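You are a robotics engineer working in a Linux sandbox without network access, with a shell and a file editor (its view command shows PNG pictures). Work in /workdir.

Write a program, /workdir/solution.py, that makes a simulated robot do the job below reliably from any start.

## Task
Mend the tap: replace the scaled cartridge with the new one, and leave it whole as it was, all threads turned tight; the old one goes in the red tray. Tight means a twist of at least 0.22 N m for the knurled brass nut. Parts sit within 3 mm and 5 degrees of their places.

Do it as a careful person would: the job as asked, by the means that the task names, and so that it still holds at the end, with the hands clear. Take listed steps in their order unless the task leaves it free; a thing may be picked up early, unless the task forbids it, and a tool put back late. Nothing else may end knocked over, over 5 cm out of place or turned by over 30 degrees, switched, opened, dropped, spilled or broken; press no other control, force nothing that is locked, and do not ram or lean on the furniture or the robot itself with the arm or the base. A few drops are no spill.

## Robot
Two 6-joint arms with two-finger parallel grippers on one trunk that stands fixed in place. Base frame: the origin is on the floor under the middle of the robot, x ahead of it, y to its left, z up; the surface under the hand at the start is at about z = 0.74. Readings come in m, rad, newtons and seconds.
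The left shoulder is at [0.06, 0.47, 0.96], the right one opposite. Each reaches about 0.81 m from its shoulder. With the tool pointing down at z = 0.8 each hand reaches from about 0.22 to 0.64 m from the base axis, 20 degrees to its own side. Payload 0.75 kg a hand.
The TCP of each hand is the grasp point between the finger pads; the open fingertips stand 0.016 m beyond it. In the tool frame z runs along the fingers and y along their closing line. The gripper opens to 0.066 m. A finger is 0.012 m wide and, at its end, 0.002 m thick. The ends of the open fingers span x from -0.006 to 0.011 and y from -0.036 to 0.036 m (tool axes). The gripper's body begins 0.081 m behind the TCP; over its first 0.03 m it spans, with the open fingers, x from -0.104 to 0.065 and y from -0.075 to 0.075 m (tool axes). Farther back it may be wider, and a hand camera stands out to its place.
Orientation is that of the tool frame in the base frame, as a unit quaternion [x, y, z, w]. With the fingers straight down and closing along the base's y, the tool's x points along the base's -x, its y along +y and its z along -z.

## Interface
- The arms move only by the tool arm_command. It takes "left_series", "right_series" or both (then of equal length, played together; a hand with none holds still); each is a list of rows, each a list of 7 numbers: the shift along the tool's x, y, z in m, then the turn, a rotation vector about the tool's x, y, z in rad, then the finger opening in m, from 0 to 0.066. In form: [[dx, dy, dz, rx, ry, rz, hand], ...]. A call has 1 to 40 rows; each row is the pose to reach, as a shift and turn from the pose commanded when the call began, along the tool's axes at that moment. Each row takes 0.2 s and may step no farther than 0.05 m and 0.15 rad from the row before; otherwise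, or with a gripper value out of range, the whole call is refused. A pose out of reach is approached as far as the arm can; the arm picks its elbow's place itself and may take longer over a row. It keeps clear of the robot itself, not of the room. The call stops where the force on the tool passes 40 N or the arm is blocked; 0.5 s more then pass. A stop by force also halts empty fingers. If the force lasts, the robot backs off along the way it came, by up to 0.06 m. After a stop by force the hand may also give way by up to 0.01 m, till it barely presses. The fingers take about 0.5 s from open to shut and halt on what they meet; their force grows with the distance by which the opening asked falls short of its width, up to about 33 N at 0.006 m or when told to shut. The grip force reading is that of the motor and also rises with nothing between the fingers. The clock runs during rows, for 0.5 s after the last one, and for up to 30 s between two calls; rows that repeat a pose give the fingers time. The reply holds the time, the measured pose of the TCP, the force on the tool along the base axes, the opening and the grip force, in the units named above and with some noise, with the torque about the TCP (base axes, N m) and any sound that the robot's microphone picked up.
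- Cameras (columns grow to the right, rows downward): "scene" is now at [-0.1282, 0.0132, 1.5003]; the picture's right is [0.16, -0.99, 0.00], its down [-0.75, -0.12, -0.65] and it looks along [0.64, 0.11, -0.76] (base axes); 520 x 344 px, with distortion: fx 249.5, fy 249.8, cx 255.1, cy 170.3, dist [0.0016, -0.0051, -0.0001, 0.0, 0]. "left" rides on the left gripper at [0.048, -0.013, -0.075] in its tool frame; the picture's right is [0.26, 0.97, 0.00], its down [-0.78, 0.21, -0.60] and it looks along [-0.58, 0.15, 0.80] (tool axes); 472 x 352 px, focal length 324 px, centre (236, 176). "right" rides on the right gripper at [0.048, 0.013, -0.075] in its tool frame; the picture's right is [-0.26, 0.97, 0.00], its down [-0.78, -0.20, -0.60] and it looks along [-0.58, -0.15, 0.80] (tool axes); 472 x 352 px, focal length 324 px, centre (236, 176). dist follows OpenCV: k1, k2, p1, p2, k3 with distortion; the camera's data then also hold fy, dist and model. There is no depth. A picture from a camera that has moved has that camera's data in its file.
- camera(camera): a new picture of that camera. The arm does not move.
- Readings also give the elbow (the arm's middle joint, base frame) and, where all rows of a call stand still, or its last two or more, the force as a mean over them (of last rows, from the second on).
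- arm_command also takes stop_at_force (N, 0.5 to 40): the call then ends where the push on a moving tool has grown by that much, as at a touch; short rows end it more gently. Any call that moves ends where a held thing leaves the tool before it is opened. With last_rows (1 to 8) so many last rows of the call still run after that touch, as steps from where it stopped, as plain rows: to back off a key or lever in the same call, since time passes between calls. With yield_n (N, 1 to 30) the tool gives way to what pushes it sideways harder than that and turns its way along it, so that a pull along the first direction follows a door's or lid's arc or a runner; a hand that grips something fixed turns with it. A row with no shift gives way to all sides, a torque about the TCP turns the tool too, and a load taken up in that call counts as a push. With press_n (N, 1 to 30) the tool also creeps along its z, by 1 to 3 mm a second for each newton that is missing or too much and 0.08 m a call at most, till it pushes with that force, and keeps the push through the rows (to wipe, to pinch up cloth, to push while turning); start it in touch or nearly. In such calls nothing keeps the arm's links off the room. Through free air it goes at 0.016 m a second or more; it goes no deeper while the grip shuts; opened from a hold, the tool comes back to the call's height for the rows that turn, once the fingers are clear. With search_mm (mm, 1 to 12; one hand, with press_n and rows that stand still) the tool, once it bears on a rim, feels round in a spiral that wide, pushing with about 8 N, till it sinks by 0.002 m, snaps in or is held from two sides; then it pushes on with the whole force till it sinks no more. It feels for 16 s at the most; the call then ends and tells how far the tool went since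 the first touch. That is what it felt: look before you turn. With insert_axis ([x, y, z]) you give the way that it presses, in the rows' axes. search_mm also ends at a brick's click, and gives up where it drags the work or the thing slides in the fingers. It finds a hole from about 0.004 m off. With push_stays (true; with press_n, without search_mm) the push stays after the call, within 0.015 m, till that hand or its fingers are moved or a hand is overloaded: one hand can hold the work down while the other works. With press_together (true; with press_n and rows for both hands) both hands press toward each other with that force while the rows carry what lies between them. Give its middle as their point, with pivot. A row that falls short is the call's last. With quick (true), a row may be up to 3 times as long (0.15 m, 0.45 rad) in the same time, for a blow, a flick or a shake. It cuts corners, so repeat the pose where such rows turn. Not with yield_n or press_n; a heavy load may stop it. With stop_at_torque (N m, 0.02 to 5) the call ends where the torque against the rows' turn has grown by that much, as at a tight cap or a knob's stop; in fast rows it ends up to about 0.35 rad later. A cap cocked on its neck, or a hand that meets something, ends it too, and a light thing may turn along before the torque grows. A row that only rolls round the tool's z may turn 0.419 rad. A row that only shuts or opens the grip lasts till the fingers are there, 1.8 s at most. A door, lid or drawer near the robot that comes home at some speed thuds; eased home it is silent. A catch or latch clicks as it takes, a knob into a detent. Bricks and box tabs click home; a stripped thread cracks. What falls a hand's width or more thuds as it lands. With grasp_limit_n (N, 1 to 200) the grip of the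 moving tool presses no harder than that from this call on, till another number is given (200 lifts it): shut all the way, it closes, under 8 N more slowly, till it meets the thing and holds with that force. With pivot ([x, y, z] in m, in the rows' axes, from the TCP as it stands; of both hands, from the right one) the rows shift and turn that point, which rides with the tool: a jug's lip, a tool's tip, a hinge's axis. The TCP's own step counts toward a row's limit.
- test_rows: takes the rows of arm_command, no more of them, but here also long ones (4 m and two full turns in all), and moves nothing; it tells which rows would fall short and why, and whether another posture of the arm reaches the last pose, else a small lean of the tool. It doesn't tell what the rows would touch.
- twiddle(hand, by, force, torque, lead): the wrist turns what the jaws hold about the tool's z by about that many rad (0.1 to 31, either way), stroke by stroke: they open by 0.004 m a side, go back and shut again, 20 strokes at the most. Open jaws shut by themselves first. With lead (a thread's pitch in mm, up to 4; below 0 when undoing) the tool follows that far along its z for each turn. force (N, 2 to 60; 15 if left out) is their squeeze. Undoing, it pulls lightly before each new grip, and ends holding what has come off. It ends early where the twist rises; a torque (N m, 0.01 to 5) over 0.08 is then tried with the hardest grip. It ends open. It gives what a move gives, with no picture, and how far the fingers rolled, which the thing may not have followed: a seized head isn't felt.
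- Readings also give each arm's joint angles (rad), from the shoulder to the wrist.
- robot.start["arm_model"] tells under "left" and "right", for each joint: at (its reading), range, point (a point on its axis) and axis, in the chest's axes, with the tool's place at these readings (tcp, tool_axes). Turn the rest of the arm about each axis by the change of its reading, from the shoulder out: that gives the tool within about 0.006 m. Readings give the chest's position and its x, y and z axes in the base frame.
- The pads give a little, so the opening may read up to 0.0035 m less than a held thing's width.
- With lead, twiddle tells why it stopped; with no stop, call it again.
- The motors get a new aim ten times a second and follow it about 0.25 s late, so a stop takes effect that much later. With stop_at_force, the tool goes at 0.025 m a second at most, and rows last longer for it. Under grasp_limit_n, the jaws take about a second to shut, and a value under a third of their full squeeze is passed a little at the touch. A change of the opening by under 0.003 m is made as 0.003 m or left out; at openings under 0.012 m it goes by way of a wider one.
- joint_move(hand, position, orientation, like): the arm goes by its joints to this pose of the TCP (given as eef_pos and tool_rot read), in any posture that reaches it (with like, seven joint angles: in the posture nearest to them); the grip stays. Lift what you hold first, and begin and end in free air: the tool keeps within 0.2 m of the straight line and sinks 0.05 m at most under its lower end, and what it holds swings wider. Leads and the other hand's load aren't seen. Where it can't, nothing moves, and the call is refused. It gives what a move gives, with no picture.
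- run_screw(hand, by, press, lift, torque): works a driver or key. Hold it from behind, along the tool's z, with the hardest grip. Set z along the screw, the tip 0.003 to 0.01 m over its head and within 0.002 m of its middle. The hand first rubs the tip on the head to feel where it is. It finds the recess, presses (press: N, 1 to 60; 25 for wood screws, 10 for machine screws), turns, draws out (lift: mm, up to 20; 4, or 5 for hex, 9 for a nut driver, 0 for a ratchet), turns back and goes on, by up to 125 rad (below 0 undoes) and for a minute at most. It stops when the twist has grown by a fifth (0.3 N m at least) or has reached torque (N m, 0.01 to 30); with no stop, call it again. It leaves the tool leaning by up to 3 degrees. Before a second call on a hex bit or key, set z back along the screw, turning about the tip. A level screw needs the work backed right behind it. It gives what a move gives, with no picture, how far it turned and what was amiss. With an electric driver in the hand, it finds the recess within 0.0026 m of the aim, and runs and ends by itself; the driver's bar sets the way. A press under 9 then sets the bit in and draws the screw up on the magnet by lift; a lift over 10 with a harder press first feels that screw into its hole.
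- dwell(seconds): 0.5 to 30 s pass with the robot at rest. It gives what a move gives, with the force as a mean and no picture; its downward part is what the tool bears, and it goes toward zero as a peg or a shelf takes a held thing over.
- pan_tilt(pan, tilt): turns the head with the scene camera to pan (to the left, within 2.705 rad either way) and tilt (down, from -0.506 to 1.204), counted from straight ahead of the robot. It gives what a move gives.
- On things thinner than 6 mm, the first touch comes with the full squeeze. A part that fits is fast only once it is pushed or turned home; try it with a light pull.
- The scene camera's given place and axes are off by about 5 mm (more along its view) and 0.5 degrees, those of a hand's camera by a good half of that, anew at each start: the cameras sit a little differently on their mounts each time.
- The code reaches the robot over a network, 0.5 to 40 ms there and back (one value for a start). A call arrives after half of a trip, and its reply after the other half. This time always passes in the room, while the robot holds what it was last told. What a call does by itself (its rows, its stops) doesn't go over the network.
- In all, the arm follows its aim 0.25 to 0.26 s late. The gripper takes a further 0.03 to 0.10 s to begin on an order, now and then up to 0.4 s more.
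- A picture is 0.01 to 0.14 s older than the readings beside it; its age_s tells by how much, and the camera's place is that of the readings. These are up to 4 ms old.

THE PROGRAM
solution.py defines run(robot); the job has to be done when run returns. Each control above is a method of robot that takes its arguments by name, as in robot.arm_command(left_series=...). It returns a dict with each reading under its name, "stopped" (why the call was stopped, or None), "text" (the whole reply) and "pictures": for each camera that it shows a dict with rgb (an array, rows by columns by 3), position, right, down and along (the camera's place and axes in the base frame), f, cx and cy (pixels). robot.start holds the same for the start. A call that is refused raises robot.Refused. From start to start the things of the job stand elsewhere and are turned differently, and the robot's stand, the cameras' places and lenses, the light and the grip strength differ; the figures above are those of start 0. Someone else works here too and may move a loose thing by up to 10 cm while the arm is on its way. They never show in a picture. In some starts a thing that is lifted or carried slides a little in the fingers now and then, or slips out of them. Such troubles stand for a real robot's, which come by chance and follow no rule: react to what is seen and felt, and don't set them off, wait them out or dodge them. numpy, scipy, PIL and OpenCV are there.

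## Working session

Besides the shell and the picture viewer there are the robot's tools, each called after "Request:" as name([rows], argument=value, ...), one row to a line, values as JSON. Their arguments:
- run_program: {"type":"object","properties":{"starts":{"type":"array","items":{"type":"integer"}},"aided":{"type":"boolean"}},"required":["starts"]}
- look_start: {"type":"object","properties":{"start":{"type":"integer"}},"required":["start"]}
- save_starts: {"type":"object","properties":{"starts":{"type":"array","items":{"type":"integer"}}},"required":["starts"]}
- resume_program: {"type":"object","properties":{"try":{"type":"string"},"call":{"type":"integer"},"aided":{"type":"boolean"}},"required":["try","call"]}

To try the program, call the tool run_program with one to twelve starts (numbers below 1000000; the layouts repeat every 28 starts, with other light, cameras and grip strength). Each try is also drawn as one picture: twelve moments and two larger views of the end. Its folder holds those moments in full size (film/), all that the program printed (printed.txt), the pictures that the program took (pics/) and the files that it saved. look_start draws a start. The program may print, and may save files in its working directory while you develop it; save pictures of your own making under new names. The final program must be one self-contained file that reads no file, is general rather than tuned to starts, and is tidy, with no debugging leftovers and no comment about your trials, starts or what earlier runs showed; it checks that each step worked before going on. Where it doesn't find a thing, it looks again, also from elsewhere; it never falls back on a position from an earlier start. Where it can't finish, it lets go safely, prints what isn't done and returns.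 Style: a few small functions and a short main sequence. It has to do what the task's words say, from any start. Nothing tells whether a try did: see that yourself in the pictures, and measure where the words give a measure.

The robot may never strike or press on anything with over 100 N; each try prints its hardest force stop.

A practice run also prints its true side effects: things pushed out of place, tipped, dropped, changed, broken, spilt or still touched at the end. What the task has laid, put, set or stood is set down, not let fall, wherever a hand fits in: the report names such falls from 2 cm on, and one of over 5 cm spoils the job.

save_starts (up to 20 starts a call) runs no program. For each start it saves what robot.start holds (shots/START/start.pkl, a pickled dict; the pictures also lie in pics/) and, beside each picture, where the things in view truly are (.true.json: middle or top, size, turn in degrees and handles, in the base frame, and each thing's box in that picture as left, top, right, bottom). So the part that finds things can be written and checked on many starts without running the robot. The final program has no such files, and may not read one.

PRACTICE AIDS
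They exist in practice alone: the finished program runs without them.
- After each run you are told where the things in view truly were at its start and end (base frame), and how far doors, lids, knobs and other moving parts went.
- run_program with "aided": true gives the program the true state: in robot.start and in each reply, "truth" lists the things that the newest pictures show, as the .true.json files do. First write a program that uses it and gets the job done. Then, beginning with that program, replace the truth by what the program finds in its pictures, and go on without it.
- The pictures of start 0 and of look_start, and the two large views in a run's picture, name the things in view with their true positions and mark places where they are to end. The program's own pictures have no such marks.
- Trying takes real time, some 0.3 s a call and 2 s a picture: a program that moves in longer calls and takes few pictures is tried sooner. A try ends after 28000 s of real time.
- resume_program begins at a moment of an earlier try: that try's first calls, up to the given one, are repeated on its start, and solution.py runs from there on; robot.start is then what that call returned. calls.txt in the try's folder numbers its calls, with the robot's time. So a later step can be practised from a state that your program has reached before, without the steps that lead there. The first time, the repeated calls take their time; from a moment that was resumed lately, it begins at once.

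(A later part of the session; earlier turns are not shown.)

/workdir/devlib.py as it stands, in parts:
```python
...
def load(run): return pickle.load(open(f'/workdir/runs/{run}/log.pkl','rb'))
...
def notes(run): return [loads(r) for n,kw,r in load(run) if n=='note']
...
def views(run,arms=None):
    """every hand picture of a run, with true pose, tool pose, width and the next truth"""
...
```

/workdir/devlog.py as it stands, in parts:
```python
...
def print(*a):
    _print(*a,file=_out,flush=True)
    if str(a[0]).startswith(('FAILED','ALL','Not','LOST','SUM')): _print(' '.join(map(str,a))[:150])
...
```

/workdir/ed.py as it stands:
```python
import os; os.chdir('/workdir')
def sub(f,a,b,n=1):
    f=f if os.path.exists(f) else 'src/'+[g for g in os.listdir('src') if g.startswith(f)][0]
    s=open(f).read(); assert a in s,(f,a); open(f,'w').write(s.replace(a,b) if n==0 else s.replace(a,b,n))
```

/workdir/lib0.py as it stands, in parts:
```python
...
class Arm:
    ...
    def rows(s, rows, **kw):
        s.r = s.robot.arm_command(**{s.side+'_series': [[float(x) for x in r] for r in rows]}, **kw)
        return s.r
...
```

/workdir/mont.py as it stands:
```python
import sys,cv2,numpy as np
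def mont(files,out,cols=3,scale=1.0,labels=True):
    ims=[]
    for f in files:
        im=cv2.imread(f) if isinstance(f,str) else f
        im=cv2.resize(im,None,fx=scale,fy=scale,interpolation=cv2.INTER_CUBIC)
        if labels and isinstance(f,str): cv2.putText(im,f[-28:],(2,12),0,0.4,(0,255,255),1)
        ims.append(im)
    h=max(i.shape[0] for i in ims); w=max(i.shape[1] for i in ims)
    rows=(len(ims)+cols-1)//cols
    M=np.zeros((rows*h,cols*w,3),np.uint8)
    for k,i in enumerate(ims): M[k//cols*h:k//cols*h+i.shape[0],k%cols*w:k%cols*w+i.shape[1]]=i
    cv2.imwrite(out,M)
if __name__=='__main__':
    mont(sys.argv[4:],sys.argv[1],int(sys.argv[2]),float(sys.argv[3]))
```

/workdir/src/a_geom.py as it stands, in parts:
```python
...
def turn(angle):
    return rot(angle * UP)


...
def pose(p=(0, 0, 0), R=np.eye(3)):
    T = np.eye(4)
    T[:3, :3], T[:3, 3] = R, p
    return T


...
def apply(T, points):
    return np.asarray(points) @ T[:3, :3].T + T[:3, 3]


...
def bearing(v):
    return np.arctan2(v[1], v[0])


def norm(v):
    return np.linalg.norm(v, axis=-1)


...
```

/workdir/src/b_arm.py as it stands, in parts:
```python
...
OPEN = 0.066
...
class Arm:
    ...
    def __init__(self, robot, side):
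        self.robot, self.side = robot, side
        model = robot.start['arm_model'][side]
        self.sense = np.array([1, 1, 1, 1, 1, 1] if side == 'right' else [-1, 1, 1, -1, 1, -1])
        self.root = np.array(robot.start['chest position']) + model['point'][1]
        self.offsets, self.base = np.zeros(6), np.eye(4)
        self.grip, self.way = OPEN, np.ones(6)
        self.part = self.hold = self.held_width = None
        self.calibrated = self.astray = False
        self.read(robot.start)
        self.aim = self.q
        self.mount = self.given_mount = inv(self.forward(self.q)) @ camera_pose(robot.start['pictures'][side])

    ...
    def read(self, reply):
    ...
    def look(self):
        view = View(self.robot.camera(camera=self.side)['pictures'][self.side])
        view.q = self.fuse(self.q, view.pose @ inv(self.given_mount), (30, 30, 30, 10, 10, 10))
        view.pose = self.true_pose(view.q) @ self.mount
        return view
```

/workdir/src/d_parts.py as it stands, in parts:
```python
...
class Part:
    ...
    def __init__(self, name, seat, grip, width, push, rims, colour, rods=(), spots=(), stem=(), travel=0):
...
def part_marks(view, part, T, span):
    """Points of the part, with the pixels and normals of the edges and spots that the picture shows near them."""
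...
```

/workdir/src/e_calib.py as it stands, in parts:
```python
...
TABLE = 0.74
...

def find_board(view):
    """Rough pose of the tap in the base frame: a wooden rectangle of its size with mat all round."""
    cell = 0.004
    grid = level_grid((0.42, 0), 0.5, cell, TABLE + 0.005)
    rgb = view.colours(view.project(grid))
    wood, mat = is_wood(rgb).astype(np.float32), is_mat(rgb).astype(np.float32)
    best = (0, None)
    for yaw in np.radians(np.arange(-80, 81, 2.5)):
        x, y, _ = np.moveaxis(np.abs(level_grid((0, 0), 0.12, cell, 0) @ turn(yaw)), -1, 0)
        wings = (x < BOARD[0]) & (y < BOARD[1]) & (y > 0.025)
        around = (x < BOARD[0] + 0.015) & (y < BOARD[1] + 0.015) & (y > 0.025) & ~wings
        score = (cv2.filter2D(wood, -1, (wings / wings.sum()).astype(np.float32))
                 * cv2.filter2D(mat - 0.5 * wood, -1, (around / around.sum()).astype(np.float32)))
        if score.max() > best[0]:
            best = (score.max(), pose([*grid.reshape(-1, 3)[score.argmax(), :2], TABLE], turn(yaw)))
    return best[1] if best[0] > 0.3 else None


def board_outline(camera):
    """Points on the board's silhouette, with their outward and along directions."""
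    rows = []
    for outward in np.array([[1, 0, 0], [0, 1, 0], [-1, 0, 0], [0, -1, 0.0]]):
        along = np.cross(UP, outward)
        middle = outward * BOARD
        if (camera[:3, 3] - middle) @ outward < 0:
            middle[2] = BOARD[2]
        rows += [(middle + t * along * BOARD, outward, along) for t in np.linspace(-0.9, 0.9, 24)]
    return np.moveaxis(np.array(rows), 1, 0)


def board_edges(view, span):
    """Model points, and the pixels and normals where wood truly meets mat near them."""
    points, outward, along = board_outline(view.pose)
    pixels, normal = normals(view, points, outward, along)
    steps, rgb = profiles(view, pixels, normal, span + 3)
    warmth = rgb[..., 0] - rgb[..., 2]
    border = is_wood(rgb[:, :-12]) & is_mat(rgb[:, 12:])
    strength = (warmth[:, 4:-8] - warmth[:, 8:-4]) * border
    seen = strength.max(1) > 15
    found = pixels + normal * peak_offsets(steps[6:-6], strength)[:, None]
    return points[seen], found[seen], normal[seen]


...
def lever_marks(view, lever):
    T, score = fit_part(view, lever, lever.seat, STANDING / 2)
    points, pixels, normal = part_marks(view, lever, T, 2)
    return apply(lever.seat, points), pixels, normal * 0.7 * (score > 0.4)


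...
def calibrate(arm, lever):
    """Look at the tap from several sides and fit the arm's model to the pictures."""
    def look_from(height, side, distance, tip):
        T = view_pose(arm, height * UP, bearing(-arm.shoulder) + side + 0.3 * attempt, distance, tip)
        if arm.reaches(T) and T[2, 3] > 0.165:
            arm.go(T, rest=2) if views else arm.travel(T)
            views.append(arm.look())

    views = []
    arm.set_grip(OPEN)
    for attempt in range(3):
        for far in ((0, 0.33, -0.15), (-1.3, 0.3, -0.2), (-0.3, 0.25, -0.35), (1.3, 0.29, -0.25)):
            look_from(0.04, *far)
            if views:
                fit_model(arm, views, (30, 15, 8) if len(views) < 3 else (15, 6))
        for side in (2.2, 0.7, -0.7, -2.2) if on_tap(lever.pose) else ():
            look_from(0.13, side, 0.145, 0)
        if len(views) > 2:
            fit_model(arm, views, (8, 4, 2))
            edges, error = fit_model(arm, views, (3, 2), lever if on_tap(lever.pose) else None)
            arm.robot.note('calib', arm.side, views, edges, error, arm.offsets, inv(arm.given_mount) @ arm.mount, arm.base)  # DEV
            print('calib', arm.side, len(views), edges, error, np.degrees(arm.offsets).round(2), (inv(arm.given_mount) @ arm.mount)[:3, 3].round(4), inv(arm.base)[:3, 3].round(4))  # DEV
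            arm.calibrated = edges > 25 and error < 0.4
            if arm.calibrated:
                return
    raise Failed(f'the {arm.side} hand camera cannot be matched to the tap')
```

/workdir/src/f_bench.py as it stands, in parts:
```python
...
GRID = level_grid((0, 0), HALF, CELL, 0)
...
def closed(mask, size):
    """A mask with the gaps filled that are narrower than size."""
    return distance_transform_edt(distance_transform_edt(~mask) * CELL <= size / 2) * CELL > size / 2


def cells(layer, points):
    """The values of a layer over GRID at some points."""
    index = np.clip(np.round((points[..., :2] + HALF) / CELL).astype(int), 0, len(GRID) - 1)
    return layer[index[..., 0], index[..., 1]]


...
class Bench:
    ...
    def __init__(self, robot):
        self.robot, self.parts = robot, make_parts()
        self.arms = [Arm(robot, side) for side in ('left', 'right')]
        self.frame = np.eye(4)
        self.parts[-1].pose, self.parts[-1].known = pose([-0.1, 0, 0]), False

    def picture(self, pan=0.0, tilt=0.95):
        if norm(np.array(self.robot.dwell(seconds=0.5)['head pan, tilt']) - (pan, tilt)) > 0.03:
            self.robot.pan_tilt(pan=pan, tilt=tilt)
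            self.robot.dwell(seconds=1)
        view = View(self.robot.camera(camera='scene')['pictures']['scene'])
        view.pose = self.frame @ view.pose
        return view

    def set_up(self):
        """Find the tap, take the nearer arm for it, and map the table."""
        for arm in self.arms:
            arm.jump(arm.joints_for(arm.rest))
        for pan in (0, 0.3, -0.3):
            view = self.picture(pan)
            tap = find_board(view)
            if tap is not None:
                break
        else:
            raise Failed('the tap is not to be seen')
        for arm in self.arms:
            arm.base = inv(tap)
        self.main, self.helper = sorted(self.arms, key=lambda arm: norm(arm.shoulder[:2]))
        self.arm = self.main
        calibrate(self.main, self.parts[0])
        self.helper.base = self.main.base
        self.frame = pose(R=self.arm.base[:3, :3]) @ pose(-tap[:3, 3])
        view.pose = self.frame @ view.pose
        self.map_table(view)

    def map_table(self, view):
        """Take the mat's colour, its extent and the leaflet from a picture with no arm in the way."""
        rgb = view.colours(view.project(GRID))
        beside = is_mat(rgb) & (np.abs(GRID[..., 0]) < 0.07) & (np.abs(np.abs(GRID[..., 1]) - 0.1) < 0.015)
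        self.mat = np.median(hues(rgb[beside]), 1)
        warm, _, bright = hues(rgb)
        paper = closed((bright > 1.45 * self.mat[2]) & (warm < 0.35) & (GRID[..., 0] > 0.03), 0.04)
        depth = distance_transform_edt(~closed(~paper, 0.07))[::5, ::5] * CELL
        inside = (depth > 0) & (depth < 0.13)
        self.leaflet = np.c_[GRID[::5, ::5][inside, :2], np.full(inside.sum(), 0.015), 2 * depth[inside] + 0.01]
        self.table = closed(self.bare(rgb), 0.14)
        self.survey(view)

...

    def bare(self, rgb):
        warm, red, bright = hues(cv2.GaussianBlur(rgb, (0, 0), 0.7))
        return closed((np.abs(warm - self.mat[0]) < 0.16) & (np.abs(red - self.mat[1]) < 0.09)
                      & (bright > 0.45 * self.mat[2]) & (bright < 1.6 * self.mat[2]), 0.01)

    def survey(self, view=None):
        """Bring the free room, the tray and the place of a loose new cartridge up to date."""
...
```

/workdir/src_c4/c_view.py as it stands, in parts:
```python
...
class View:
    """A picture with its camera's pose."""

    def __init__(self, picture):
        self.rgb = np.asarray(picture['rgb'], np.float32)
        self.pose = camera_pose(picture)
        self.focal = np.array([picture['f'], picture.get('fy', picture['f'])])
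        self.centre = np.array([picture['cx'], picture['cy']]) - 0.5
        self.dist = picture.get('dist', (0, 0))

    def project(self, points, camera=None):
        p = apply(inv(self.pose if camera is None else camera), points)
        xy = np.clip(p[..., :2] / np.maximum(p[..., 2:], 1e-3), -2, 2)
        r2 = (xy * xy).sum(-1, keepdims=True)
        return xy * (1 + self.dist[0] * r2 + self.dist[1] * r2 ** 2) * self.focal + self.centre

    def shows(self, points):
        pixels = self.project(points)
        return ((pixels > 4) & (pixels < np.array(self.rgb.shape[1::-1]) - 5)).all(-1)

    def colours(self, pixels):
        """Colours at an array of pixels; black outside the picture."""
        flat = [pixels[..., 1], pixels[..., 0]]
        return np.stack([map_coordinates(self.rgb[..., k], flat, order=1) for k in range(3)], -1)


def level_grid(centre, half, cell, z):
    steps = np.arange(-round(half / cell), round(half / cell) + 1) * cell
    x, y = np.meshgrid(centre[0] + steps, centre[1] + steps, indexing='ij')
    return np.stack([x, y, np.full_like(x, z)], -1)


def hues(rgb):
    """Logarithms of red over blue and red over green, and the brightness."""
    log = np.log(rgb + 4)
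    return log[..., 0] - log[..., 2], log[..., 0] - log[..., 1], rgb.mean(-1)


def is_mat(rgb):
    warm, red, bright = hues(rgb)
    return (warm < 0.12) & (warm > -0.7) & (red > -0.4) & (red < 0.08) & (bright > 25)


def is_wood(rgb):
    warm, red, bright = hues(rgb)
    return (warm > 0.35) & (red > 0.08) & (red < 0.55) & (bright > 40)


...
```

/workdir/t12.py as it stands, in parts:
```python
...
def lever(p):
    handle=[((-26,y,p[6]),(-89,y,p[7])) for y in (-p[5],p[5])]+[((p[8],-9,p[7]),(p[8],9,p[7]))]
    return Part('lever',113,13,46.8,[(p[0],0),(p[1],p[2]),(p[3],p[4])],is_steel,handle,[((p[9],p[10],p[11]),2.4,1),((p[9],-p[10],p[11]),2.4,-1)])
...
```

Request:
run_program(starts=[1000,1001,1002,1003,1004,1005,1006,1007,1008,1009,1010,1011], aided=true)

```text
start 1000: the program ran to its end; ended at 7 s after 6 calls; force stops 0; side effects: none; picture: runs/033_start1000/film.png
truly, at the start (base frame, m): new cartridge middle [0.389, -0.047, 0.774], turned -175.0 degrees; chrome shroud middle [0.512, 0.08, 0.831], turned -90.0 degrees; tap lever middle [0.478, 0.08, 0.866], turned -90.0 degrees; red tray top [0.491, 0.253, 0.744], turned -102.0 degrees; red tray middle [0.491, 0.253, 0.752], turned -102.0 degrees; valve head middle [0.517, 0.52, 0.767], turned -90.0 degrees; valve head middle [0.437, 0.56, 0.767], turned -90.0 degrees; thermometer middle [0.607, 0.53, 0.76], turned -90.0 degrees; valve head middle [0.517, 0.6, 0.767], turned -90.0 degrees; leaflet middle [0.729, 0.179, 0.873], turned -101.0 degrees; air vent middle [0.607, 0.6, 0.783], turned -90.0 degrees; drilled block middle [0.607, 0.565, 0.751], turned -90.0 degrees
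truly, at the end (base frame, m): new cartridge middle [0.389, -0.047, 0.774], turned -175.0 degrees; chrome shroud middle [0.512, 0.08, 0.831], turned -90.0 degrees; tap lever middle [0.478, 0.08, 0.866], turned -90.0 degrees; red tray top [0.491, 0.253, 0.744], turned -102.0 degrees; valve head middle [0.437, 0.56, 0.767], turned -90.0 degrees; valve head middle [0.517, 0.52, 0.767], turned -90.0 degrees; valve head middle [0.517, 0.6, 0.767], turned -90.0 degrees; red tray middle [0.491, 0.253, 0.752], turned -102.0 degrees

start 1001: the program ran to its end; ended at 7 s after 6 calls; force stops 0; side effects: none; picture: runs/033_start1001/film.png
truly, at the start (base frame, m): new cartridge middle [0.384, -0.175, 0.774], turned 7.0 degrees; chrome shroud middle [0.362, -0.02, 0.831], turned -90.0 degrees; tap lever middle [0.328, -0.02, 0.866], turned -90.0 degrees; red tray top [0.343, 0.209, 0.744], turned -102.0 degrees; red tray middle [0.343, 0.209, 0.752], turned -102.0 degrees; leaflet middle [0.566, 0.096, 0.873], turned -81.0 degrees; valve head middle [0.367, 0.42, 0.767], turned -90.0 degrees; thermometer middle [0.457, 0.43, 0.76], turned -90.0 degrees; valve head middle [0.287, 0.46, 0.767], turned -90.0 degrees
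truly, at the end (base frame, m): new cartridge middle [0.384, -0.175, 0.774], turned 7.0 degrees; chrome shroud middle [0.362, -0.02, 0.831], turned -90.0 degrees; tap lever middle [0.328, -0.02, 0.866], turned -90.0 degrees; red tray top [0.343, 0.209, 0.744], turned -102.0 degrees; valve head middle [0.287, 0.46, 0.767], turned -90.0 degrees; valve head middle [0.367, 0.42, 0.767], turned -90.0 degrees; valve head middle [0.367, 0.5, 0.767], turned -90.0 degrees; air vent middle [0.457, 0.5, 0.783], turned -90.0 degrees; thermometer middle [0.457, 0.43, 0.76], turned -90.0 degrees; drilled block middle [0.457, 0.465, 0.751], turned -90.0 degrees; red tray middle [0.343, 0.209, 0.752], turned -102.0 degrees

start 1002: the program ran to its end; ended at 7 s after 6 calls; force stops 0; side effects: none; picture: runs/033_start1002/film.png
truly, at the start (base frame, m): new cartridge middle [0.515, -0.224, 0.774], turned 50.0 degrees; chrome shroud middle [0.462, -0.07, 0.831], turned -90.0 degrees; tap lever middle [0.428, -0.07, 0.866], turned -90.0 degrees; red tray top [0.364, 0.092, 0.744], turned -121.0 degrees; red tray middle [0.364, 0.092, 0.752], turned -121.0 degrees; valve head middle [0.467, 0.37, 0.767], turned -90.0 degrees; valve head middle [0.387, 0.41, 0.767], turned -90.0 degrees; thermometer middle [0.557, 0.38, 0.76], turned -90.0 degrees; valve head middle [0.467, 0.45, 0.767], turned -90.0 degrees
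truly, at the end (base frame, m): new cartridge middle [0.515, -0.224, 0.774], turned 50.0 degrees; chrome shroud middle [0.462, -0.07, 0.831], turned -90.0 degrees; tap lever middle [0.428, -0.07, 0.866], turned -90.0 degrees; red tray top [0.364, 0.092, 0.744], turned -121.0 degrees; valve head middle [0.387, 0.41, 0.767], turned -90.0 degrees; valve head middle [0.467, 0.45, 0.767], turned -90.0 degrees; valve head middle [0.467, 0.37, 0.767], turned -90.0 degrees; air vent middle [0.557, 0.45, 0.783], turned -90.0 degrees; thermometer middle [0.557, 0.38, 0.76], turned -90.0 degrees; drilled block middle [0.557, 0.415, 0.751], turned -90.0 degrees

start 1003: the program ran to its end; ended at 7 s after 6 calls; force stops 0; side effects: none; picture: runs/033_start1003/film.png
truly, at the start (base frame, m): new cartridge middle [0.328, -0.099, 0.774], turned 51.0 degrees; chrome shroud middle [0.412, -0.02, 0.831], turned -90.0 degrees; tap lever middle [0.378, -0.02, 0.866], turned -90.0 degrees; red tray top [0.343, 0.162, 0.744], turned -76.0 degrees; red tray middle [0.343, 0.162, 0.752], turned -76.0 degrees; leaflet middle [0.638, 0.075, 0.873], turned -96.0 degrees; valve head middle [0.417, 0.42, 0.767], turned -90.0 degrees; valve head middle [0.337, 0.46, 0.767], turned -90.0 degrees; thermometer middle [0.507, 0.43, 0.76], turned -90.0 degrees
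truly, at the end (base frame, m): new cartridge middle [0.328, -0.099, 0.774], turned 51.0 degrees; chrome shroud middle [0.412, -0.02, 0.831], turned -90.0 degrees; tap lever middle [0.378, -0.02, 0.866], turned -90.0 degrees; red tray top [0.343, 0.162, 0.744], turned -76.0 degrees; valve head middle [0.337, 0.46, 0.767], turned -90.0 degrees; valve head middle [0.417, 0.42, 0.767], turned -90.0 degrees; valve head middle [0.417, 0.5, 0.767], turned -90.0 degrees; air vent middle [0.507, 0.5, 0.783], turned -90.0 degrees; thermometer middle [0.507, 0.43, 0.76], turned -90.0 degrees; drilled block middle [0.507, 0.465, 0.751], turned -90.0 degrees; red tray middle [0.343, 0.162, 0.752], turned -76.0 degrees

start 1004: the program ran to its end; ended at 7 s after 6 calls; force stops 0; side effects: none; picture: runs/033_start1004/film.png
truly, at the start (base frame, m): new cartridge middle [0.303, -0.13, 0.774], turned 53.0 degrees; chrome shroud middle [0.412, -0.07, 0.831], turned -90.0 degrees; tap lever middle [0.378, -0.07, 0.866], turned -90.0 degrees; red tray top [0.351, 0.16, 0.744], turned -78.0 degrees; red tray middle [0.351, 0.16, 0.752], turned -78.0 degrees; leaflet middle [0.623, -0.15, 0.873], turned -82.0 degrees; valve head middle [0.417, 0.37, 0.767], turned -90.0 degrees; valve head middle [0.337, 0.41, 0.767], turned -90.0 degrees
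truly, at the end (base frame, m): new cartridge middle [0.303, -0.13, 0.774], turned 53.0 degrees; chrome shroud middle [0.412, -0.07, 0.831], turned -90.0 degrees; tap lever middle [0.378, -0.07, 0.866], turned -90.0 degrees; red tray top [0.351, 0.16, 0.744], turned -78.0 degrees; valve head middle [0.337, 0.41, 0.767], turned -90.0 degrees; valve head middle [0.417, 0.45, 0.767], turned -90.0 degrees; valve head middle [0.417, 0.37, 0.767], turned -90.0 degrees; air vent middle [0.507, 0.45, 0.783], turned -90.0 degrees; thermometer middle [0.507, 0.38, 0.76], turned -90.0 degrees; drilled block middle [0.507, 0.415, 0.751], turned -90.0 degrees; red tray middle [0.351, 0.16, 0.752], turned -78.0 degrees

start 1005: the program ran to its end; ended at 7 s after 6 calls; force stops 0; side effects: none; picture: runs/033_start1005/film.png
truly, at the start (base frame, m): new cartridge middle [0.294, 0.062, 0.774], turned -172.0 degrees; chrome shroud middle [0.412, 0.08, 0.831], turned -90.0 degrees; tap lever middle [0.378, 0.08, 0.866], turned -90.0 degrees; red tray top [0.457, 0.299, 0.744], turned -69.0 degrees; red tray middle [0.457, 0.299, 0.752], turned -69.0 degrees; valve head middle [0.417, 0.52, 0.767], turned -90.0 degrees; valve head middle [0.337, 0.56, 0.767], turned -90.0 degrees; thermometer middle [0.507, 0.53, 0.76], turned -90.0 degrees; leaflet middle [0.652, 0.138, 0.873], turned -94.0 degrees; valve head middle [0.417, 0.6, 0.767], turned -90.0 degrees; air vent middle [0.507, 0.6, 0.783], turned -90.0 degrees; drilled block middle [0.507, 0.565, 0.751], turned -90.0 degrees
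truly, at the end (base frame, m): new cartridge middle [0.294, 0.062, 0.774], turned -172.0 degrees; chrome shroud middle [0.412, 0.08, 0.831], turned -90.0 degrees; tap lever middle [0.378, 0.08, 0.866], turned -90.0 degrees; red tray top [0.457, 0.299, 0.744], turned -69.0 degrees; valve head middle [0.337, 0.56, 0.767], turned -90.0 degrees; valve head middle [0.417, 0.52, 0.767], turned -90.0 degrees; valve head middle [0.417, 0.6, 0.767], turned -90.0 degrees; red tray middle [0.457, 0.299, 0.752], turned -69.0 degrees; thermometer middle [0.507, 0.53, 0.76], turned -90.0 degrees; air vent middle [0.507, 0.6, 0.783], turned -90.0 degrees; drilled block middle [0.507, 0.565, 0.751], turned -90.0 degrees

start 1006: the program ran to its end; ended at 7 s after 6 calls; force stops 0; side effects: none; picture: runs/033_start1006/film.png
truly, at the start (base frame, m): new cartridge middle [0.319, -0.028, 0.774], turned -144.0 degrees; chrome shroud middle [0.462, 0.08, 0.831], turned -90.0 degrees; tap lever middle [0.428, 0.08, 0.866], turned -90.0 degrees; red tray top [0.409, 0.279, 0.744], turned -62.0 degrees; red tray middle [0.409, 0.279, 0.752], turned -62.0 degrees; leaflet middle [0.688, 0.037, 0.873], turned -83.0 degrees; valve head middle [0.467, 0.52, 0.767], turned -90.0 degrees; valve head middle [0.387, 0.56, 0.767], turned -90.0 degrees
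truly, at the end (base frame, m): new cartridge middle [0.319, -0.028, 0.774], turned -144.0 degrees; chrome shroud middle [0.462, 0.08, 0.831], turned -90.0 degrees; tap lever middle [0.428, 0.08, 0.866], turned -90.0 degrees; red tray top [0.409, 0.279, 0.744], turned -62.0 degrees; valve head middle [0.387, 0.56, 0.767], turned -90.0 degrees; valve head middle [0.467, 0.52, 0.767], turned -90.0 degrees; red tray middle [0.409, 0.279, 0.752], turned -62.0 degrees; valve head middle [0.467, 0.6, 0.767], turned -90.0 degrees; thermometer middle [0.557, 0.53, 0.76], turned -90.0 degrees; air vent middle [0.557, 0.6, 0.783], turned -90.0 degrees

start 1007: the program ran to its end; ended at 7 s after 6 calls; force stops 0; side effects: none; picture: runs/033_start1007/film.png
truly, at the start (base frame, m): new cartridge middle [0.499, -0.275, 0.774], turned -143.0 degrees; chrome shroud middle [0.412, -0.07, 0.831], turned -90.0 degrees; tap lever middle [0.378, -0.07, 0.866], turned -90.0 degrees; red tray top [0.359, 0.107, 0.744], turned -53.0 degrees; red tray middle [0.359, 0.107, 0.752], turned -53.0 degrees; leaflet middle [0.649, -0.065, 0.873], turned -91.0 degrees; valve head middle [0.417, 0.37, 0.767], turned -90.0 degrees
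truly, at the end (base frame, m): new cartridge middle [0.499, -0.275, 0.774], turned -143.0 degrees; chrome shroud middle [0.412, -0.07, 0.831], turned -90.0 degrees; tap lever middle [0.378, -0.07, 0.866], turned -90.0 degrees; red tray top [0.359, 0.107, 0.744], turned -53.0 degrees; valve head middle [0.337, 0.41, 0.767], turned -90.0 degrees; valve head middle [0.417, 0.45, 0.767], turned -90.0 degrees; valve head middle [0.417, 0.37, 0.767], turned -90.0 degrees; air vent middle [0.507, 0.45, 0.783], turned -90.0 degrees; thermometer middle [0.507, 0.38, 0.76], turned -90.0 degrees; drilled block middle [0.507, 0.415, 0.751], turned -90.0 degrees

start 1008: the program ran to its end; ended at 7 s after 6 calls; force stops 0; side effects: none; picture: runs/033_start1008/film.png
truly, at the start (base frame, m): new cartridge middle [0.29, -0.004, 0.774], turned 75.0 degrees; chrome shroud middle [0.412, 0.03, 0.831], turned -90.0 degrees; tap lever middle [0.378, 0.03, 0.866], turned -90.0 degrees; red tray top [0.349, 0.229, 0.744], turned -123.0 degrees; red tray middle [0.349, 0.229, 0.752], turned -123.0 degrees; leaflet middle [0.634, 0.014, 0.873], turned -97.0 degrees; valve head middle [0.417, 0.47, 0.767], turned -90.0 degrees; valve head middle [0.337, 0.51, 0.767], turned -90.0 degrees; thermometer middle [0.507, 0.48, 0.76], turned -90.0 degrees; valve head middle [0.417, 0.55, 0.767], turned -90.0 degrees; air vent middle [0.507, 0.55, 0.783], turned -90.0 degrees
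truly, at the end (base frame, m): new cartridge middle [0.29, -0.004, 0.774], turned 75.0 degrees; chrome shroud middle [0.412, 0.03, 0.831], turned -90.0 degrees; tap lever middle [0.378, 0.03, 0.866], turned -90.0 degrees; red tray top [0.349, 0.229, 0.744], turned -123.0 degrees; valve head middle [0.337, 0.51, 0.767], turned -90.0 degrees; valve head middle [0.417, 0.47, 0.767], turned -90.0 degrees; valve head middle [0.417, 0.55, 0.767], turned -90.0 degrees; air vent middle [0.507, 0.55, 0.783], turned -90.0 degrees; thermometer middle [0.507, 0.48, 0.76], turned -90.0 degrees; red tray middle [0.349, 0.229, 0.752], turned -123.0 degrees; drilled block middle [0.507, 0.515, 0.751], turned -90.0 degrees

start 1009: the program ran to its end; ended at 7 s after 6 calls; force stops 0; side effects: none; picture: runs/033_start1009/film.png
truly, at the start (base frame, m): new cartridge middle [0.313, -0.123, 0.774], turned -94.0 degrees; chrome shroud middle [0.412, -0.02, 0.831], turned -90.0 degrees; tap lever middle [0.378, -0.02, 0.866], turned -90.0 degrees; red tray top [0.324, 0.133, 0.744], turned -67.0 degrees; red tray middle [0.324, 0.133, 0.752], turned -67.0 degrees; valve head middle [0.417, 0.42, 0.767], turned -90.0 degrees; leaflet middle [0.653, -0.033, 0.873], turned -96.0 degrees; valve head middle [0.337, 0.46, 0.767], turned -90.0 degrees; thermometer middle [0.507, 0.43, 0.76], turned -90.0 degrees
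truly, at the end (base frame, m): new cartridge middle [0.313, -0.123, 0.774], turned -94.0 degrees; chrome shroud middle [0.412, -0.02, 0.831], turned -90.0 degrees; tap lever middle [0.378, -0.02, 0.866], turned -90.0 degrees; red tray top [0.324, 0.133, 0.744], turned -67.0 degrees; valve head middle [0.337, 0.46, 0.767], turned -90.0 degrees; valve head middle [0.417, 0.42, 0.767], turned -90.0 degrees; valve head middle [0.417, 0.5, 0.767], turned -90.0 degrees; air vent middle [0.507, 0.5, 0.783], turned -90.0 degrees; thermometer middle [0.507, 0.43, 0.76], turned -90.0 degrees; drilled block middle [0.507, 0.465, 0.751], turned -90.0 degrees; red tray middle [0.324, 0.133, 0.752], turned -67.0 degrees

start 1010: the program ran to its end; ended at 7 s after 6 calls; force stops 0; side effects: none; picture: runs/033_start1010/film.png
truly, at the start (base frame, m): new cartridge middle [0.409, -0.223, 0.774], turned -29.0 degrees; chrome shroud middle [0.383, -0.129, 0.831], turned -135.0 degrees; tap lever middle [0.359, -0.105, 0.866], turned -135.0 degrees; red tray top [0.48, 0.034, 0.744], turned -120.0 degrees; red tray middle [0.48, 0.034, 0.752], turned -120.0 degrees; leaflet middle [0.533, -0.314, 0.873], turned -136.0 degrees; valve head middle [0.698, 0.179, 0.767], turned -135.0 degrees; valve head middle [0.67, 0.264, 0.767], turned -135.0 degrees
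truly, at the end (base frame, m): new cartridge middle [0.409, -0.223, 0.774], turned -29.0 degrees; chrome shroud middle [0.383, -0.129, 0.831], turned -135.0 degrees; tap lever middle [0.359, -0.105, 0.866], turned -135.0 degrees; red tray top [0.48, 0.034, 0.744], turned -120.0 degrees; leaflet middle [0.533, -0.314, 0.873], turned -136.0 degrees

start 1011: the program ran to its end; ended at 7 s after 6 calls; force stops 0; side effects: none; picture: runs/033_start1011/film.png
truly, at the start (base frame, m): new cartridge middle [0.512, -0.23, 0.774], turned -57.0 degrees; chrome shroud middle [0.462, -0.07, 0.831], turned -90.0 degrees; tap lever middle [0.428, -0.07, 0.866], turned -90.0 degrees; red tray top [0.411, 0.161, 0.744], turned -122.0 degrees; red tray middle [0.411, 0.161, 0.752], turned -122.0 degrees; valve head middle [0.467, 0.37, 0.767], turned -90.0 degrees; valve head middle [0.387, 0.41, 0.767], turned -90.0 degrees; thermometer middle [0.557, 0.38, 0.76], turned -90.0 degrees; leaflet middle [0.696, -0.108, 0.873], turned -88.0 degrees; valve head middle [0.467, 0.45, 0.767], turned -90.0 degrees
truly, at the end (base frame, m): new cartridge middle [0.512, -0.23, 0.774], turned -57.0 degrees; chrome shroud middle [0.462, -0.07, 0.831], turned -90.0 degrees; tap lever middle [0.428, -0.07, 0.866], turned -90.0 degrees; red tray top [0.411, 0.161, 0.744], turned -122.0 degrees; valve head middle [0.387, 0.41, 0.767], turned -90.0 degrees; valve head middle [0.467, 0.45, 0.767], turned -90.0 degrees; valve head middle [0.467, 0.37, 0.767], turned -90.0 degrees; air vent middle [0.557, 0.45, 0.783], turned -90.0 degrees; thermometer middle [0.557, 0.38, 0.76], turned -90.0 degrees; drilled block middle [0.557, 0.415, 0.751], turned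 -90.0 degrees; red tray middle [0.411, 0.161, 0.752], turned -122.0 degrees
```

```bash
cd /workdir && cat > scenes.py <<'EOF'
from devlib import *
import json,os
def scenes():
    """(name, view, true tap pose, things)"""
    out=[]
    def tap(th):
        d={t['name']:t for t in th if 'centre' in t}
        if 'tap lever' in d:
            yaw=np.radians(d['tap lever']['yaw']+90)
            return pose(np.r_[d['tap lever']['centre'][:2],0.74]+turn(yaw)@[0.034,0,0],turn(yaw))
    lay={}
    for s in sorted(os.listdir('shots'),key=int):
        st=pickle.load(open(f'shots/{s}/start.pkl','rb')); th=json.load(open(f'shots/{s}/pics/000_scene.true.json'))['things']
        T=tap(th)
        if T is not None: lay[int(s)%28]=(T,th)
        out.append([f'shot{s}',View(st['pictures']['scene']),int(s)%28])
    for r in sorted(os.listdir('runs')):
        if int(r[:3])>=24 and os.path.exists(f'runs/{r}/log.pkl') and r[:3] not in('027','028'):
            L=[l for l in load(r) if l[0]=='camera' and l[1]['camera']=='scene']
            if L: out.append([r,View(L[0][2]['pictures']['scene']),int(r.split('start')[1])%28])
    return [(n,v,*lay[k]) for n,v,k in out]
if __name__=='__main__':
    S=scenes(); pickle.dump([(n,v.__dict__,T,th) for n,v,T,th in S],open('scenes.pkl','wb')); print(len(S))
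def cached():
    out=[]
    for n,d,T,th in pickle.load(open('scenes.pkl','rb')):
        v=View.__new__(View); v.__dict__=d; out.append((n,v,T,th))
    return out
EOF
OMP_NUM_THREADS=1 python3 scenes.py; cat > t35.py <<'EOF'
from scenes import *
S=cached(); rows=[]
for n,v,T,th in S:
    w=np.vstack([level_grid((0,s*0.055),0.012,0.004,0.009).reshape(-1,3) for s in(-1,1)])
    m=np.vstack([level_grid((0,s*0.1),0.008,0.004,0.0).reshape(-1,3) for s in(-1,1)])
    cw=np.median(v.colours(v.project(apply(T,w))),0); cm=np.median(v.colours(v.project(apply(T,m))),0)
    rows.append(np.r_[hues(cw),hues(cm),cw,cm])
    if not n.startswith('shot'): print(n,np.round(rows[-1],2))
R=np.array(rows); ok=(R[:,0]>0.2)&(R[:,2]>50)
print(ok.sum(),len(R)); print(np.percentile(R[ok],[0,3,10,50,90,97,100],axis=0).round(2))
print('ratio',np.percentile(R[ok,5]/R[ok,2],[0,3,10,50,90,97,100]))
EOF
OMP_NUM_THREADS=1 python3 t35.py
```

```text
130
024_start0 [  0.53   0.15 154.72  -0.16  -0.1  121.02 190.41 162.93 110.81 110.22 122.58 130.26]
024_start1 [  0.52   0.15 121.23  -0.23  -0.14  88.8  149.3  127.34  87.06  77.59  89.78  99.03]
024_start2 [  0.43   0.17 128.36  -0.15  -0.07  95.42 155.46 129.94  99.68  88.18  95.24 102.83]
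024_start3 [  0.5    0.16 121.54  -0.25  -0.12  91.35 149.34 126.25  89.03  79.75  90.85 103.45]
024_start4 [  0.62   0.22 105.03  -0.17  -0.09  86.5  135.46 108.31  71.31  78.76  86.69  94.06]
024_start5 [  0.52   0.18 149.6   -0.17  -0.07 118.49 185.98 154.23 108.58 108.72 117.08 129.67]
025_start1 [  0.51   0.14 122.32  -0.23  -0.14  88.98 149.56 128.96  88.43  77.82  90.22  98.89]
025_start2 [  0.46   0.18 127.57  -0.15  -0.07  95.63 156.01 129.41  97.31  88.53  95.21 103.16]
025_start4 [  0.61   0.22 104.4   -0.16  -0.09  86.57 134.5  107.67  71.02  79.17  86.59  93.95]
025_start6 [  0.68   0.25 143.85  -0.05  -0.03 101.01 190.29 147.25  94.02  98.22 101.76 103.05]
025_start7 [  0.68   0.2  123.91  -0.09  -0.09  95.4  161.07 131.32  79.35  89.49  98.34  98.38]
025_start8 [  0.56   0.2  151.19  -0.18  -0.09 110.77 190.84 155.89 106.83 100.68 110.14 121.51]
026_start12 [  0.49   0.17 126.9   -0.16  -0.1   94.12 155.85 130.97  93.88  85.6   95.5  101.24]
026_start13 [  0.66   0.21 121.63  -0.06  -0.06  95.16 157.62 127.33  79.94  91.12  97.21  97.17]
026_start15 [  0.68   0.26 136.45  -0.05  -0.02 101.54 181.02 138.76  89.59  99.34 101.01 104.26]
026_start16 [  0.66   0.23 171.14  -0.09  -0.05 130.98 223.49 176.11 113.8  124.71 131.26 136.96]
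026_start21 [  0.47   0.18 115.4   -0.29  -0.11  86.55 141.97 117.37  86.87  74.79  83.98 100.87]
026_start25 [  0.67   0.23 142.55  -0.07  -0.05 112.24 186.73 147.2   93.73 107.89 113.06 115.76]
026_start8 [  0.57   0.2  150.9   -0.18  -0.09 110.38 190.5  155.86 106.35 100.34 110.04 120.76]
026_start9 [  0.55   0.21 141.03  -0.2   -0.07 107.25 178.19 143.44 101.46  97.33 105.17 119.26]
029_start13 [  0.66   0.2  121.67  -0.06  -0.06  95.16 157.62 127.76  79.62  91.12  97.21  97.17]
029_start16 [  0.66   0.24 170.18  -0.09  -0.06 131.04 223.12 174.34 113.09 124.39 131.95 136.79]
029_start25 [  0.66   0.24 141.54  -0.07  -0.05 112.21 185.47 145.58  93.58 107.66 112.93 116.05]
029_start8 [  0.57   0.2  150.9   -0.18  -0.09 110.38 190.5  155.86 106.35 100.34 110.04 120.76]
033_start1000 [  0.43   0.14 145.18  -0.26  -0.18 111.65 173.9  150.33 111.31  95.25 114.54 125.17]
033_start1001 [  0.68   0.2  123.41  -0.09  -0.09  89.19 160.37 130.36  79.49  83.75  91.9   91.92]
033_start1002 [  0.5    0.19 157.62  -0.17  -0.08 122.55 195.16 161.19 116.5  112.05 122.28 133.31]
033_start1003 [  0.61   0.22 129.21  -0.07  -0.05 100.32 166.12 133.15  88.37  96.32 101.32 103.33]
033_start1004 [  0.49   0.17 146.59  -0.21  -0.12 113.81 179.65 151.53 108.59 101.47 114.47 125.49]
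033_start1005 [  0.76   0.3  127.1   -0.     0.01 107.51 174.41 127.85  79.03 107.71 106.8  108.02]
033_start1006 [  0.64   0.23 154.85  -0.05  -0.04 115.48 201.1  158.8  104.64 111.84 116.86 117.74]
033_start1007 [  0.64   0.21 155.29  -0.07  -0.06 104.   200.38 161.96 103.52  99.62 105.54 106.85]
033_start1008 [  0.66   0.22 123.63  -0.08  -0.07  99.18 161.13 128.04  81.71  94.26 101.09 102.19]
033_start1009 [  0.65   0.22 121.62  -0.15  -0.09  93.44 157.96 126.23  80.66  85.98  94.25 100.08]
033_start1010 [  0.46   0.17 122.45  -0.19  -0.11  95.35 149.32 125.7   92.31  85.74  95.73 104.59]
033_start1011 [  0.24  -0.02 130.71  -0.49  -0.31 103.17 139.99 143.   109.14  76.46 105.41 127.65]
130 130
[[  0.23  -0.03  77.21  -0.49  -0.31  56.26 101.24  79.64  50.74  52.63  56.78  59.37]
 [  0.43   0.13 104.02  -0.29  -0.16  76.53 132.74 106.85  71.27  73.5   75.86  80.94]
 [  0.47   0.15 115.34  -0.23  -0.13  86.54 143.54 117.93  79.02  76.45  86.56  90.99]
 [  0.57   0.2  131.23  -0.15  -0.08  99.27 167.85 137.04  93.4   93.6  101.05 105.36]
 [  0.67   0.24 152.39  -0.05  -0.03 115.87 191.97 155.9  108.65 108.79 116.82 126.45]
 [  0.71   0.27 167.08  -0.03   0.01 125.11 211.45 169.19 115.34 113.49 124.79 136.14]
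 [  0.78   0.32 171.14   0.07   0.08 131.04 224.01 177.26 124.43 124.71 131.95 138.64]]
ratio [0.5982 0.6633 0.7016 0.761  0.8046 0.8378 0.8749]
```

```bash
cd /workdir && cat > t36.py <<'EOF'
from scenes import *
S={n:(T,th) for n,v,T,th in cached()}
def matcol(v,T):
    P=level_grid((-0.02,0),0.16,0.008,0).reshape(-1,3); P=apply(T,P); P=P[v.shows(P)]
    if len(P)<300: return None
    rgb=v.colours(v.project(P)); w=hues(rgb)[0]
    return np.median(rgb[w<np.percentile(w,35)],0)
rows=[]
for s in sorted(os.listdir('shots'),key=int):
    st=pickle.load(open(f'shots/{s}/start.pkl','rb')); T,th=S['shot'+s]
    for cam in('left','right'):
        c=matcol(View(st['pictures'][cam]),T)
        if c is not None: rows.append(np.r_[int(s),hues(c)])
R=np.array(rows); print(len(R)); print(np.percentile(R[:,1:],[0,2,10,50,90,98,100],axis=0).round(2))
print(R[np.argsort(R[:,1])][[0,1,2,3,-4,-3,-2,-1]]); print(R[np.argsort(R[:,2])][[0,1,2,3,-4,-3,-2,-1]])
for run in ['029_start13','029_start8','026_start16','029_start25']:
    c=[n for n in notes(run) if n[0]=='calib'][0]
    print(run,[np.round(hues(matcol(v,np.eye(4))),2).tolist() for v in c[2] if matcol(v,np.eye(4)) is not None])
    w=np.vstack([level_grid((0,s*0.055),0.012,0.004,0.009).reshape(-1,3) for s in(-1,1)])
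    print('   wood',[np.round(hues(np.median(v.colours(v.project(w)),0)),2).tolist() for v in c[2][:4]])
EOF
OMP_NUM_THREADS=1 python3 t36.py
```

```text
185
[[ -0.37  -0.23  68.97]
 [ -0.32  -0.19  72.63]
 [ -0.28  -0.15  80.22]
 [ -0.19  -0.11  96.23]
 [ -0.1   -0.06 112.05]
 [ -0.05  -0.02 121.3 ]
 [  0.04   0.02 126.04]]
[[1043.       -0.3741   -0.2299  103.8366]
 [1037.       -0.3313   -0.1936  100.7134]
 [1015.       -0.3281   -0.1764   80.795 ]
 [   3.       -0.3232   -0.1605  104.9018]
 [  27.       -0.045    -0.0348  108.8437]
 [  19.       -0.0299   -0.019    93.0795]
 [1057.        0.0145   -0.0012   92.4987]
 [1006.        0.0395    0.018    88.1266]]
[[1043.       -0.3741   -0.2299  103.8366]
 [1009.       -0.3165   -0.2127   90.3565]
 [1037.       -0.3313   -0.1936  100.7134]
 [1041.       -0.2954   -0.1919  115.2566]
 [  19.       -0.0299   -0.019    93.0795]
 [1005.       -0.0576   -0.0188   98.2303]
 [1057.        0.0145   -0.0012   92.4987]
 [1006.        0.0395    0.018    88.1266]]
029_start13 [[-0.11999999731779099, -0.09000000357627869, 90.7699966430664], [-0.12999999523162842, -0.10000000149011612, 85.93000030517578], [-0.11999999731779099, -0.09000000357627869, 85.16999816894531], [-0.11999999731779099, -0.09000000357627869, 88.19000244140625], [-0.11999999731779099, -0.09000000357627869, 79.5999984741211], [-0.10000000149011612, -0.07999999821186066, 96.31999969482422], [-0.10000000149011612, -0.07999999821186066, 97.91999816894531], [-0.11999999731779099, -0.09000000357627869, 83.23999786376953]]
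   wood [[0.4699999988079071, 0.17000000178813934, 125.51000213623047], [0.3499999940395355, 0.11999999731779099, 134.0], [0.699999988079071, 0.23000000417232513, 116.23999786376953], [0.4399999976158142, 0.12999999523162842, 121.36000061035156]]
029_start8 [[-0.20000000298023224, -0.10000000149011612, 90.22000122070312], [-0.1899999976158142, -0.10000000149011612, 82.16999816894531], [-0.20000000298023224, -0.10000000149011612, 111.95999908447266], [-0.20000000298023224, -0.10000000149011612, 90.7300033569336], [-0.1899999976158142, -0.10000000149011612, 95.2699966430664], [-0.18000000715255737, -0.09000000357627869, 92.29000091552734], [-0.20000000298023224, -0.10000000149011612, 96.98999786376953], [-0.18000000715255737, -0.09000000357627869, 106.23999786376953]]
   wood [[0.5099999904632568, 0.20000000298023224, 126.05999755859375], [0.3799999952316284, 0.14000000059604645, 101.72000122070312], [0.6200000047683716, 0.2199999988079071, 147.97000122070312], [0.6600000262260437, 0.23999999463558197, 114.25]]
026_start16 [[-0.1899999976158142, -0.10000000149011612, 78.16000366210938], [-0.17000000178813934, -0.09000000357627869, 83.22000122070312], [-0.1599999964237213, -0.07999999821186066, 95.98999786376953], [-0.17000000178813934, -0.09000000357627869, 89.19000244140625], [-0.15000000596046448, -0.07999999821186066, 80.68000030517578], [-0.15000000596046448, -0.07999999821186066, 93.19999694824219], [-0.15000000596046448, -0.09000000357627869, 75.80000305175781], [-0.14000000059604645, -0.07000000029802322, 84.01000213623047]]
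   wood [[0.38999998569488525, 0.17000000178813934, 131.6999969482422], [0.4000000059604645, 0.18000000715255737, 140.24000549316406], [0.6200000047683716, 0.23000000417232513, 133.8699951171875], [0.6200000047683716, 0.23999999463558197, 134.42999267578125]]
029_start25 [[-0.18000000715255737, -0.10999999940395355, 113.05000305175781], [-0.17000000178813934, -0.10000000149011612, 103.87000274658203], [-0.20000000298023224, -0.11999999731779099, 107.37999725341797], [-0.1899999976158142, -0.10999999940395355, 115.8499984741211], [-0.18000000715255737, -0.10999999940395355, 103.16999816894531], [-0.18000000715255737, -0.10999999940395355, 82.48999786376953], [-0.1899999976158142, -0.10999999940395355, 111.62000274658203], [-0.15000000596046448, -0.09000000357627869, 110.04000091552734]]
   wood [[0.28999999165534973, 0.12999999523162842, 163.8300018310547], [0.23999999463558197, 0.07999999821186066, 161.5399932861328], [0.5899999737739563, 0.20000000298023224, 136.33999633789062], [0.3700000047683716, 0.15000000596046448, 152.64999389648438]]
```

```bash
cd /workdir && cat > p4.py <<'EOF'
from ed import sub
sub('c_','''    def __init__(self, picture):
        self.rgb = np.asarray(picture['rgb'], np.float32)
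''','''    def __init__(self, picture, gain=np.ones(3)):
        self.rgb = np.minimum(picture['rgb'] * gain, 255 * gain.min()).astype(np.float32)
''')
sub('c_','''    """A picture with its camera's pose."""''','''    """A picture with its camera's pose; the gain takes out the camera's colour cast."""''')
sub('c_','''def is_mat(rgb):
    warm, red, bright = hues(rgb)
    return (warm < 0.12) & (warm > -0.7) & (red > -0.4) & (red < 0.08) & (bright > 25)
''','''def white_balance(view, points):
    """The gain that gives the mat a set colour. It is the coolest wide thing among these points on the table."""
    rgb = view.colours(view.project(points[view.shows(points)]))
    warm = hues(rgb)[0]
    return [91, 99, 108] / np.median(rgb[warm <= np.percentile(warm, 35)], 0)


def is_mat(rgb, slack=1.0):
    warm, red, bright = hues(rgb)
    return (np.abs(warm + 0.14) < 0.16 * slack) & (np.abs(red + 0.07) < 0.09 * slack) & (bright > 45 / slack) & (bright < 160)
''')
sub('c_','(warm > 0.35) & (red > 0.08) & (red < 0.55)','(warm > 0.3) & (red > 0.06) & (red < 0.55)')
sub('e_','is_mat(rgb[:, 12:])','is_mat(rgb[:, 12:], 1.7)')
sub('e_','''    points, pixels, normal = part_marks(view, lever, T, 2)
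    return apply(lever.seat, points), pixels, normal * 0.7 * (score > 0.4)
''','''    points, pixels, normal = (marks[:None if score > 0.4 else 0] for marks in part_marks(view, lever, T, 2))
    return apply(lever.seat, points), pixels, 0.7 * normal
''')
sub('e_','''            views.append(arm.look())
''','''            if not views:
                arm.gain = arm.gain * white_balance(arm.look(), level_grid((-0.02, 0), 0.16, 0.008, 0))
            views.append(arm.look())
''')
sub('e_','edges > 25 and error < 0.4','edges > 25 and error < 0.45 + 0.1 * attempt')
sub('b_','''        view = View(self.robot.camera(camera=self.side)['pictures'][self.side])''','''        view = View(self.robot.camera(camera=self.side)['pictures'][self.side], self.gain)''')
sub('b_','''self.grip, self.way = OPEN, np.ones(6)''','''self.grip, self.way, self.gain = OPEN, np.ones(6), np.ones(3)''')
sub('f_','''        self.frame = np.eye(4)
''','''        self.frame, self.gain = np.eye(4), np.ones(3)
''')
sub('f_','''['pictures']['scene'])''','''['pictures']['scene'], self.gain)''')
sub('f_','''        for pan in (0, 0.3, -0.3):
            view = self.picture(pan)
            tap''','''        self.gain = white_balance(self.picture(), level_grid((0.42, 0), 0.16, 0.008, TABLE))
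        for pan in (0, 0.3, -0.3):
            view = self.picture(pan)
            tap''')
sub('f_','''        """Take the mat's colour, its extent and the leaflet from a picture with no arm in the way."""
        rgb = view.colours(view.project(GRID))
        beside = is_mat(rgb) & (np.abs(GRID[..., 0]) < 0.07) & (np.abs(np.abs(GRID[..., 1]) - 0.1) < 0.015)
        self.mat = np.median(hues(rgb[beside]), 1)
        warm, _, bright = hues(rgb)
        paper = closed((bright > 1.45 * self.mat[2]) & (warm < 0.35)''','''        """Take the mat's extent and the leaflet from a picture with no arm in the way."""
        rgb = view.colours(view.project(GRID))
        warm, _, bright = hues(rgb)
        paper = closed((bright > 145) & (warm < 0.35)''')
sub('f_','''    def bare(self, rgb):
        warm, red, bright = hues(cv2.GaussianBlur(rgb, (0, 0), 0.7))
        return closed((np.abs(warm - self.mat[0]) < 0.16) & (np.abs(red - self.mat[1]) < 0.09)
                      & (bright > 0.45 * self.mat[2]) & (bright < 1.6 * self.mat[2]), 0.01)

''','')
sub('f_','self.bare(','bare(',0)
sub('f_','''def cells(layer''','''def bare(rgb):
    return closed(is_mat(cv2.GaussianBlur(rgb, (0, 0), 0.7)), 0.01)


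def cells(layer''')
EOF
python3 p4.py; cat > t37.py <<'EOF'
from scenes import *
import inspect
src=open('src/e_calib.py').read(); src=src[src.index('def find_board'):src.index('def board_outline')]
src=src.replace('def find_board(view)','def fb2(view,true)').replace('best = (0, None)','best=(0,None); far=norm(grid[...,:2]-true[:2,3])>0.05; false=0').replace('        if score.max() >','        false=max(false,score[far].max())\n        if score.max() >').replace('return best[1] if best[0] > 0.3 else None','return best,false')
exec(src)
def balanced(v):
    g=white_balance(v,level_grid((0.42,0),0.16,0.008,TABLE)); v.rgb=np.minimum(v.rgb*g,255*g.min()).astype(np.float32); return g
if __name__=='__main__':
  out=[]
  for n,v,T,th in cached():
    g=balanced(v); (s,B),f=fb2(v,T); e=norm((B-T)[:2,3]); out.append((n,s,f,e,np.degrees(bearing(B[:3,0])-bearing(T[:3,0]))))
  for grp in ('shot','0'):
    o=[x for x in out if x[0].startswith(grp)]; A=np.array([x[1:] for x in o]); print(grp,len(o)); print(np.percentile(A,[0,5,50,95,100],axis=0))
    print([(x[0],round(float(x[1]),2),round(float(x[2]),2)) for x in o if x[1]<0.45 or x[3]>0.03])
EOF
OMP_NUM_THREADS=1 python3 t37.py
```

```text
shot 94
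[[  0.3011   0.2604   0.002  -17.5   ]
 [  0.3597   0.275    0.0028  -5.    ]
 [  0.4524   0.3544   0.0081   0.    ]
 [  0.566    0.3949   0.0163   5.    ]
 [  0.635    0.4183   0.4924   5.    ]]
[('shot1', 0.4, 0.37), ('shot2', 0.39, 0.36), ('shot3', 0.43, 0.35), ('shot5', 0.36, 0.29), ('shot7', 0.4, 0.39), ('shot8', 0.37, 0.3), ('shot12', 0.45, 0.27), ('shot13', 0.42, 0.38), ('shot15', 0.44, 0.31), ('shot16', 0.36, 0.33), ('shot17', 0.44, 0.38), ('shot18', 0.39, 0.27), ('shot19', 0.3, 0.3), ('shot20', 0.36, 0.29), ('shot23', 0.44, 0.37), ('shot26', 0.42, 0.3), ('shot27', 0.44, 0.38), ('shot28', 0.4, 0.29), ('shot30', 0.42, 0.34), ('shot1000', 0.33, 0.27), ('shot1003', 0.44, 0.37), ('shot1007', 0.39, 0.39), ('shot1010', 0.38, 0.35), ('shot1012', 0.43, 0.31), ('shot1013', 0.36, 0.3), ('shot1016', 0.45, 0.27), ('shot1020', 0.42, 0.42), ('shot1024', 0.38, 0.33), ('shot1025', 0.37, 0.36), ('shot1026', 0.33, 0.26), ('shot1027', 0.4, 0.37), ('shot1028', 0.41, 0.29), ('shot1030', 0.44, 0.37), ('shot1032', 0.39, 0.39), ('shot1036', 0.45, 0.32), ('shot1037', 0.42, 0.36), ('shot1038', 0.43, 0.34), ('shot1041', 0.44, 0.28), ('shot1043', 0.41, 0.29), ('shot1044', 0.42, 0.3), ('shot1048', 0.41, 0.31), ('shot1053', 0.42, 0.38), ('shot1056', 0.4, 0.3), ('shot1058', 0.43, 0.37), ('shot1059', 0.38, 0.34)]
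0 36
[[ 0.3257  0.2876  0.0028 -5.    ]
 [ 0.3689  0.2898  0.0037 -5.    ]
 [ 0.4536  0.3656  0.0072  0.    ]
 [ 0.5458  0.3954  0.0204  3.125 ]
 [ 0.5573  0.4223  0.4997  5.    ]]
[('024_start1', 0.4, 0.39), ('024_start2', 0.38, 0.35), ('024_start5', 0.38, 0.29), ('025_start1', 0.41, 0.38), ('025_start2', 0.37, 0.34), ('025_start7', 0.4, 0.38), ('025_start8', 0.39, 0.29), ('026_start13', 0.43, 0.4), ('026_start16', 0.41, 0.32), ('026_start8', 0.39, 0.29), ('029_start13', 0.43, 0.4), ('029_start16', 0.4, 0.31), ('029_start8', 0.39, 0.29), ('033_start1000', 0.33, 0.29), ('033_start1005', 0.44, 0.32), ('033_start1007', 0.37, 0.37), ('033_start1010', 0.38, 0.35)]
```

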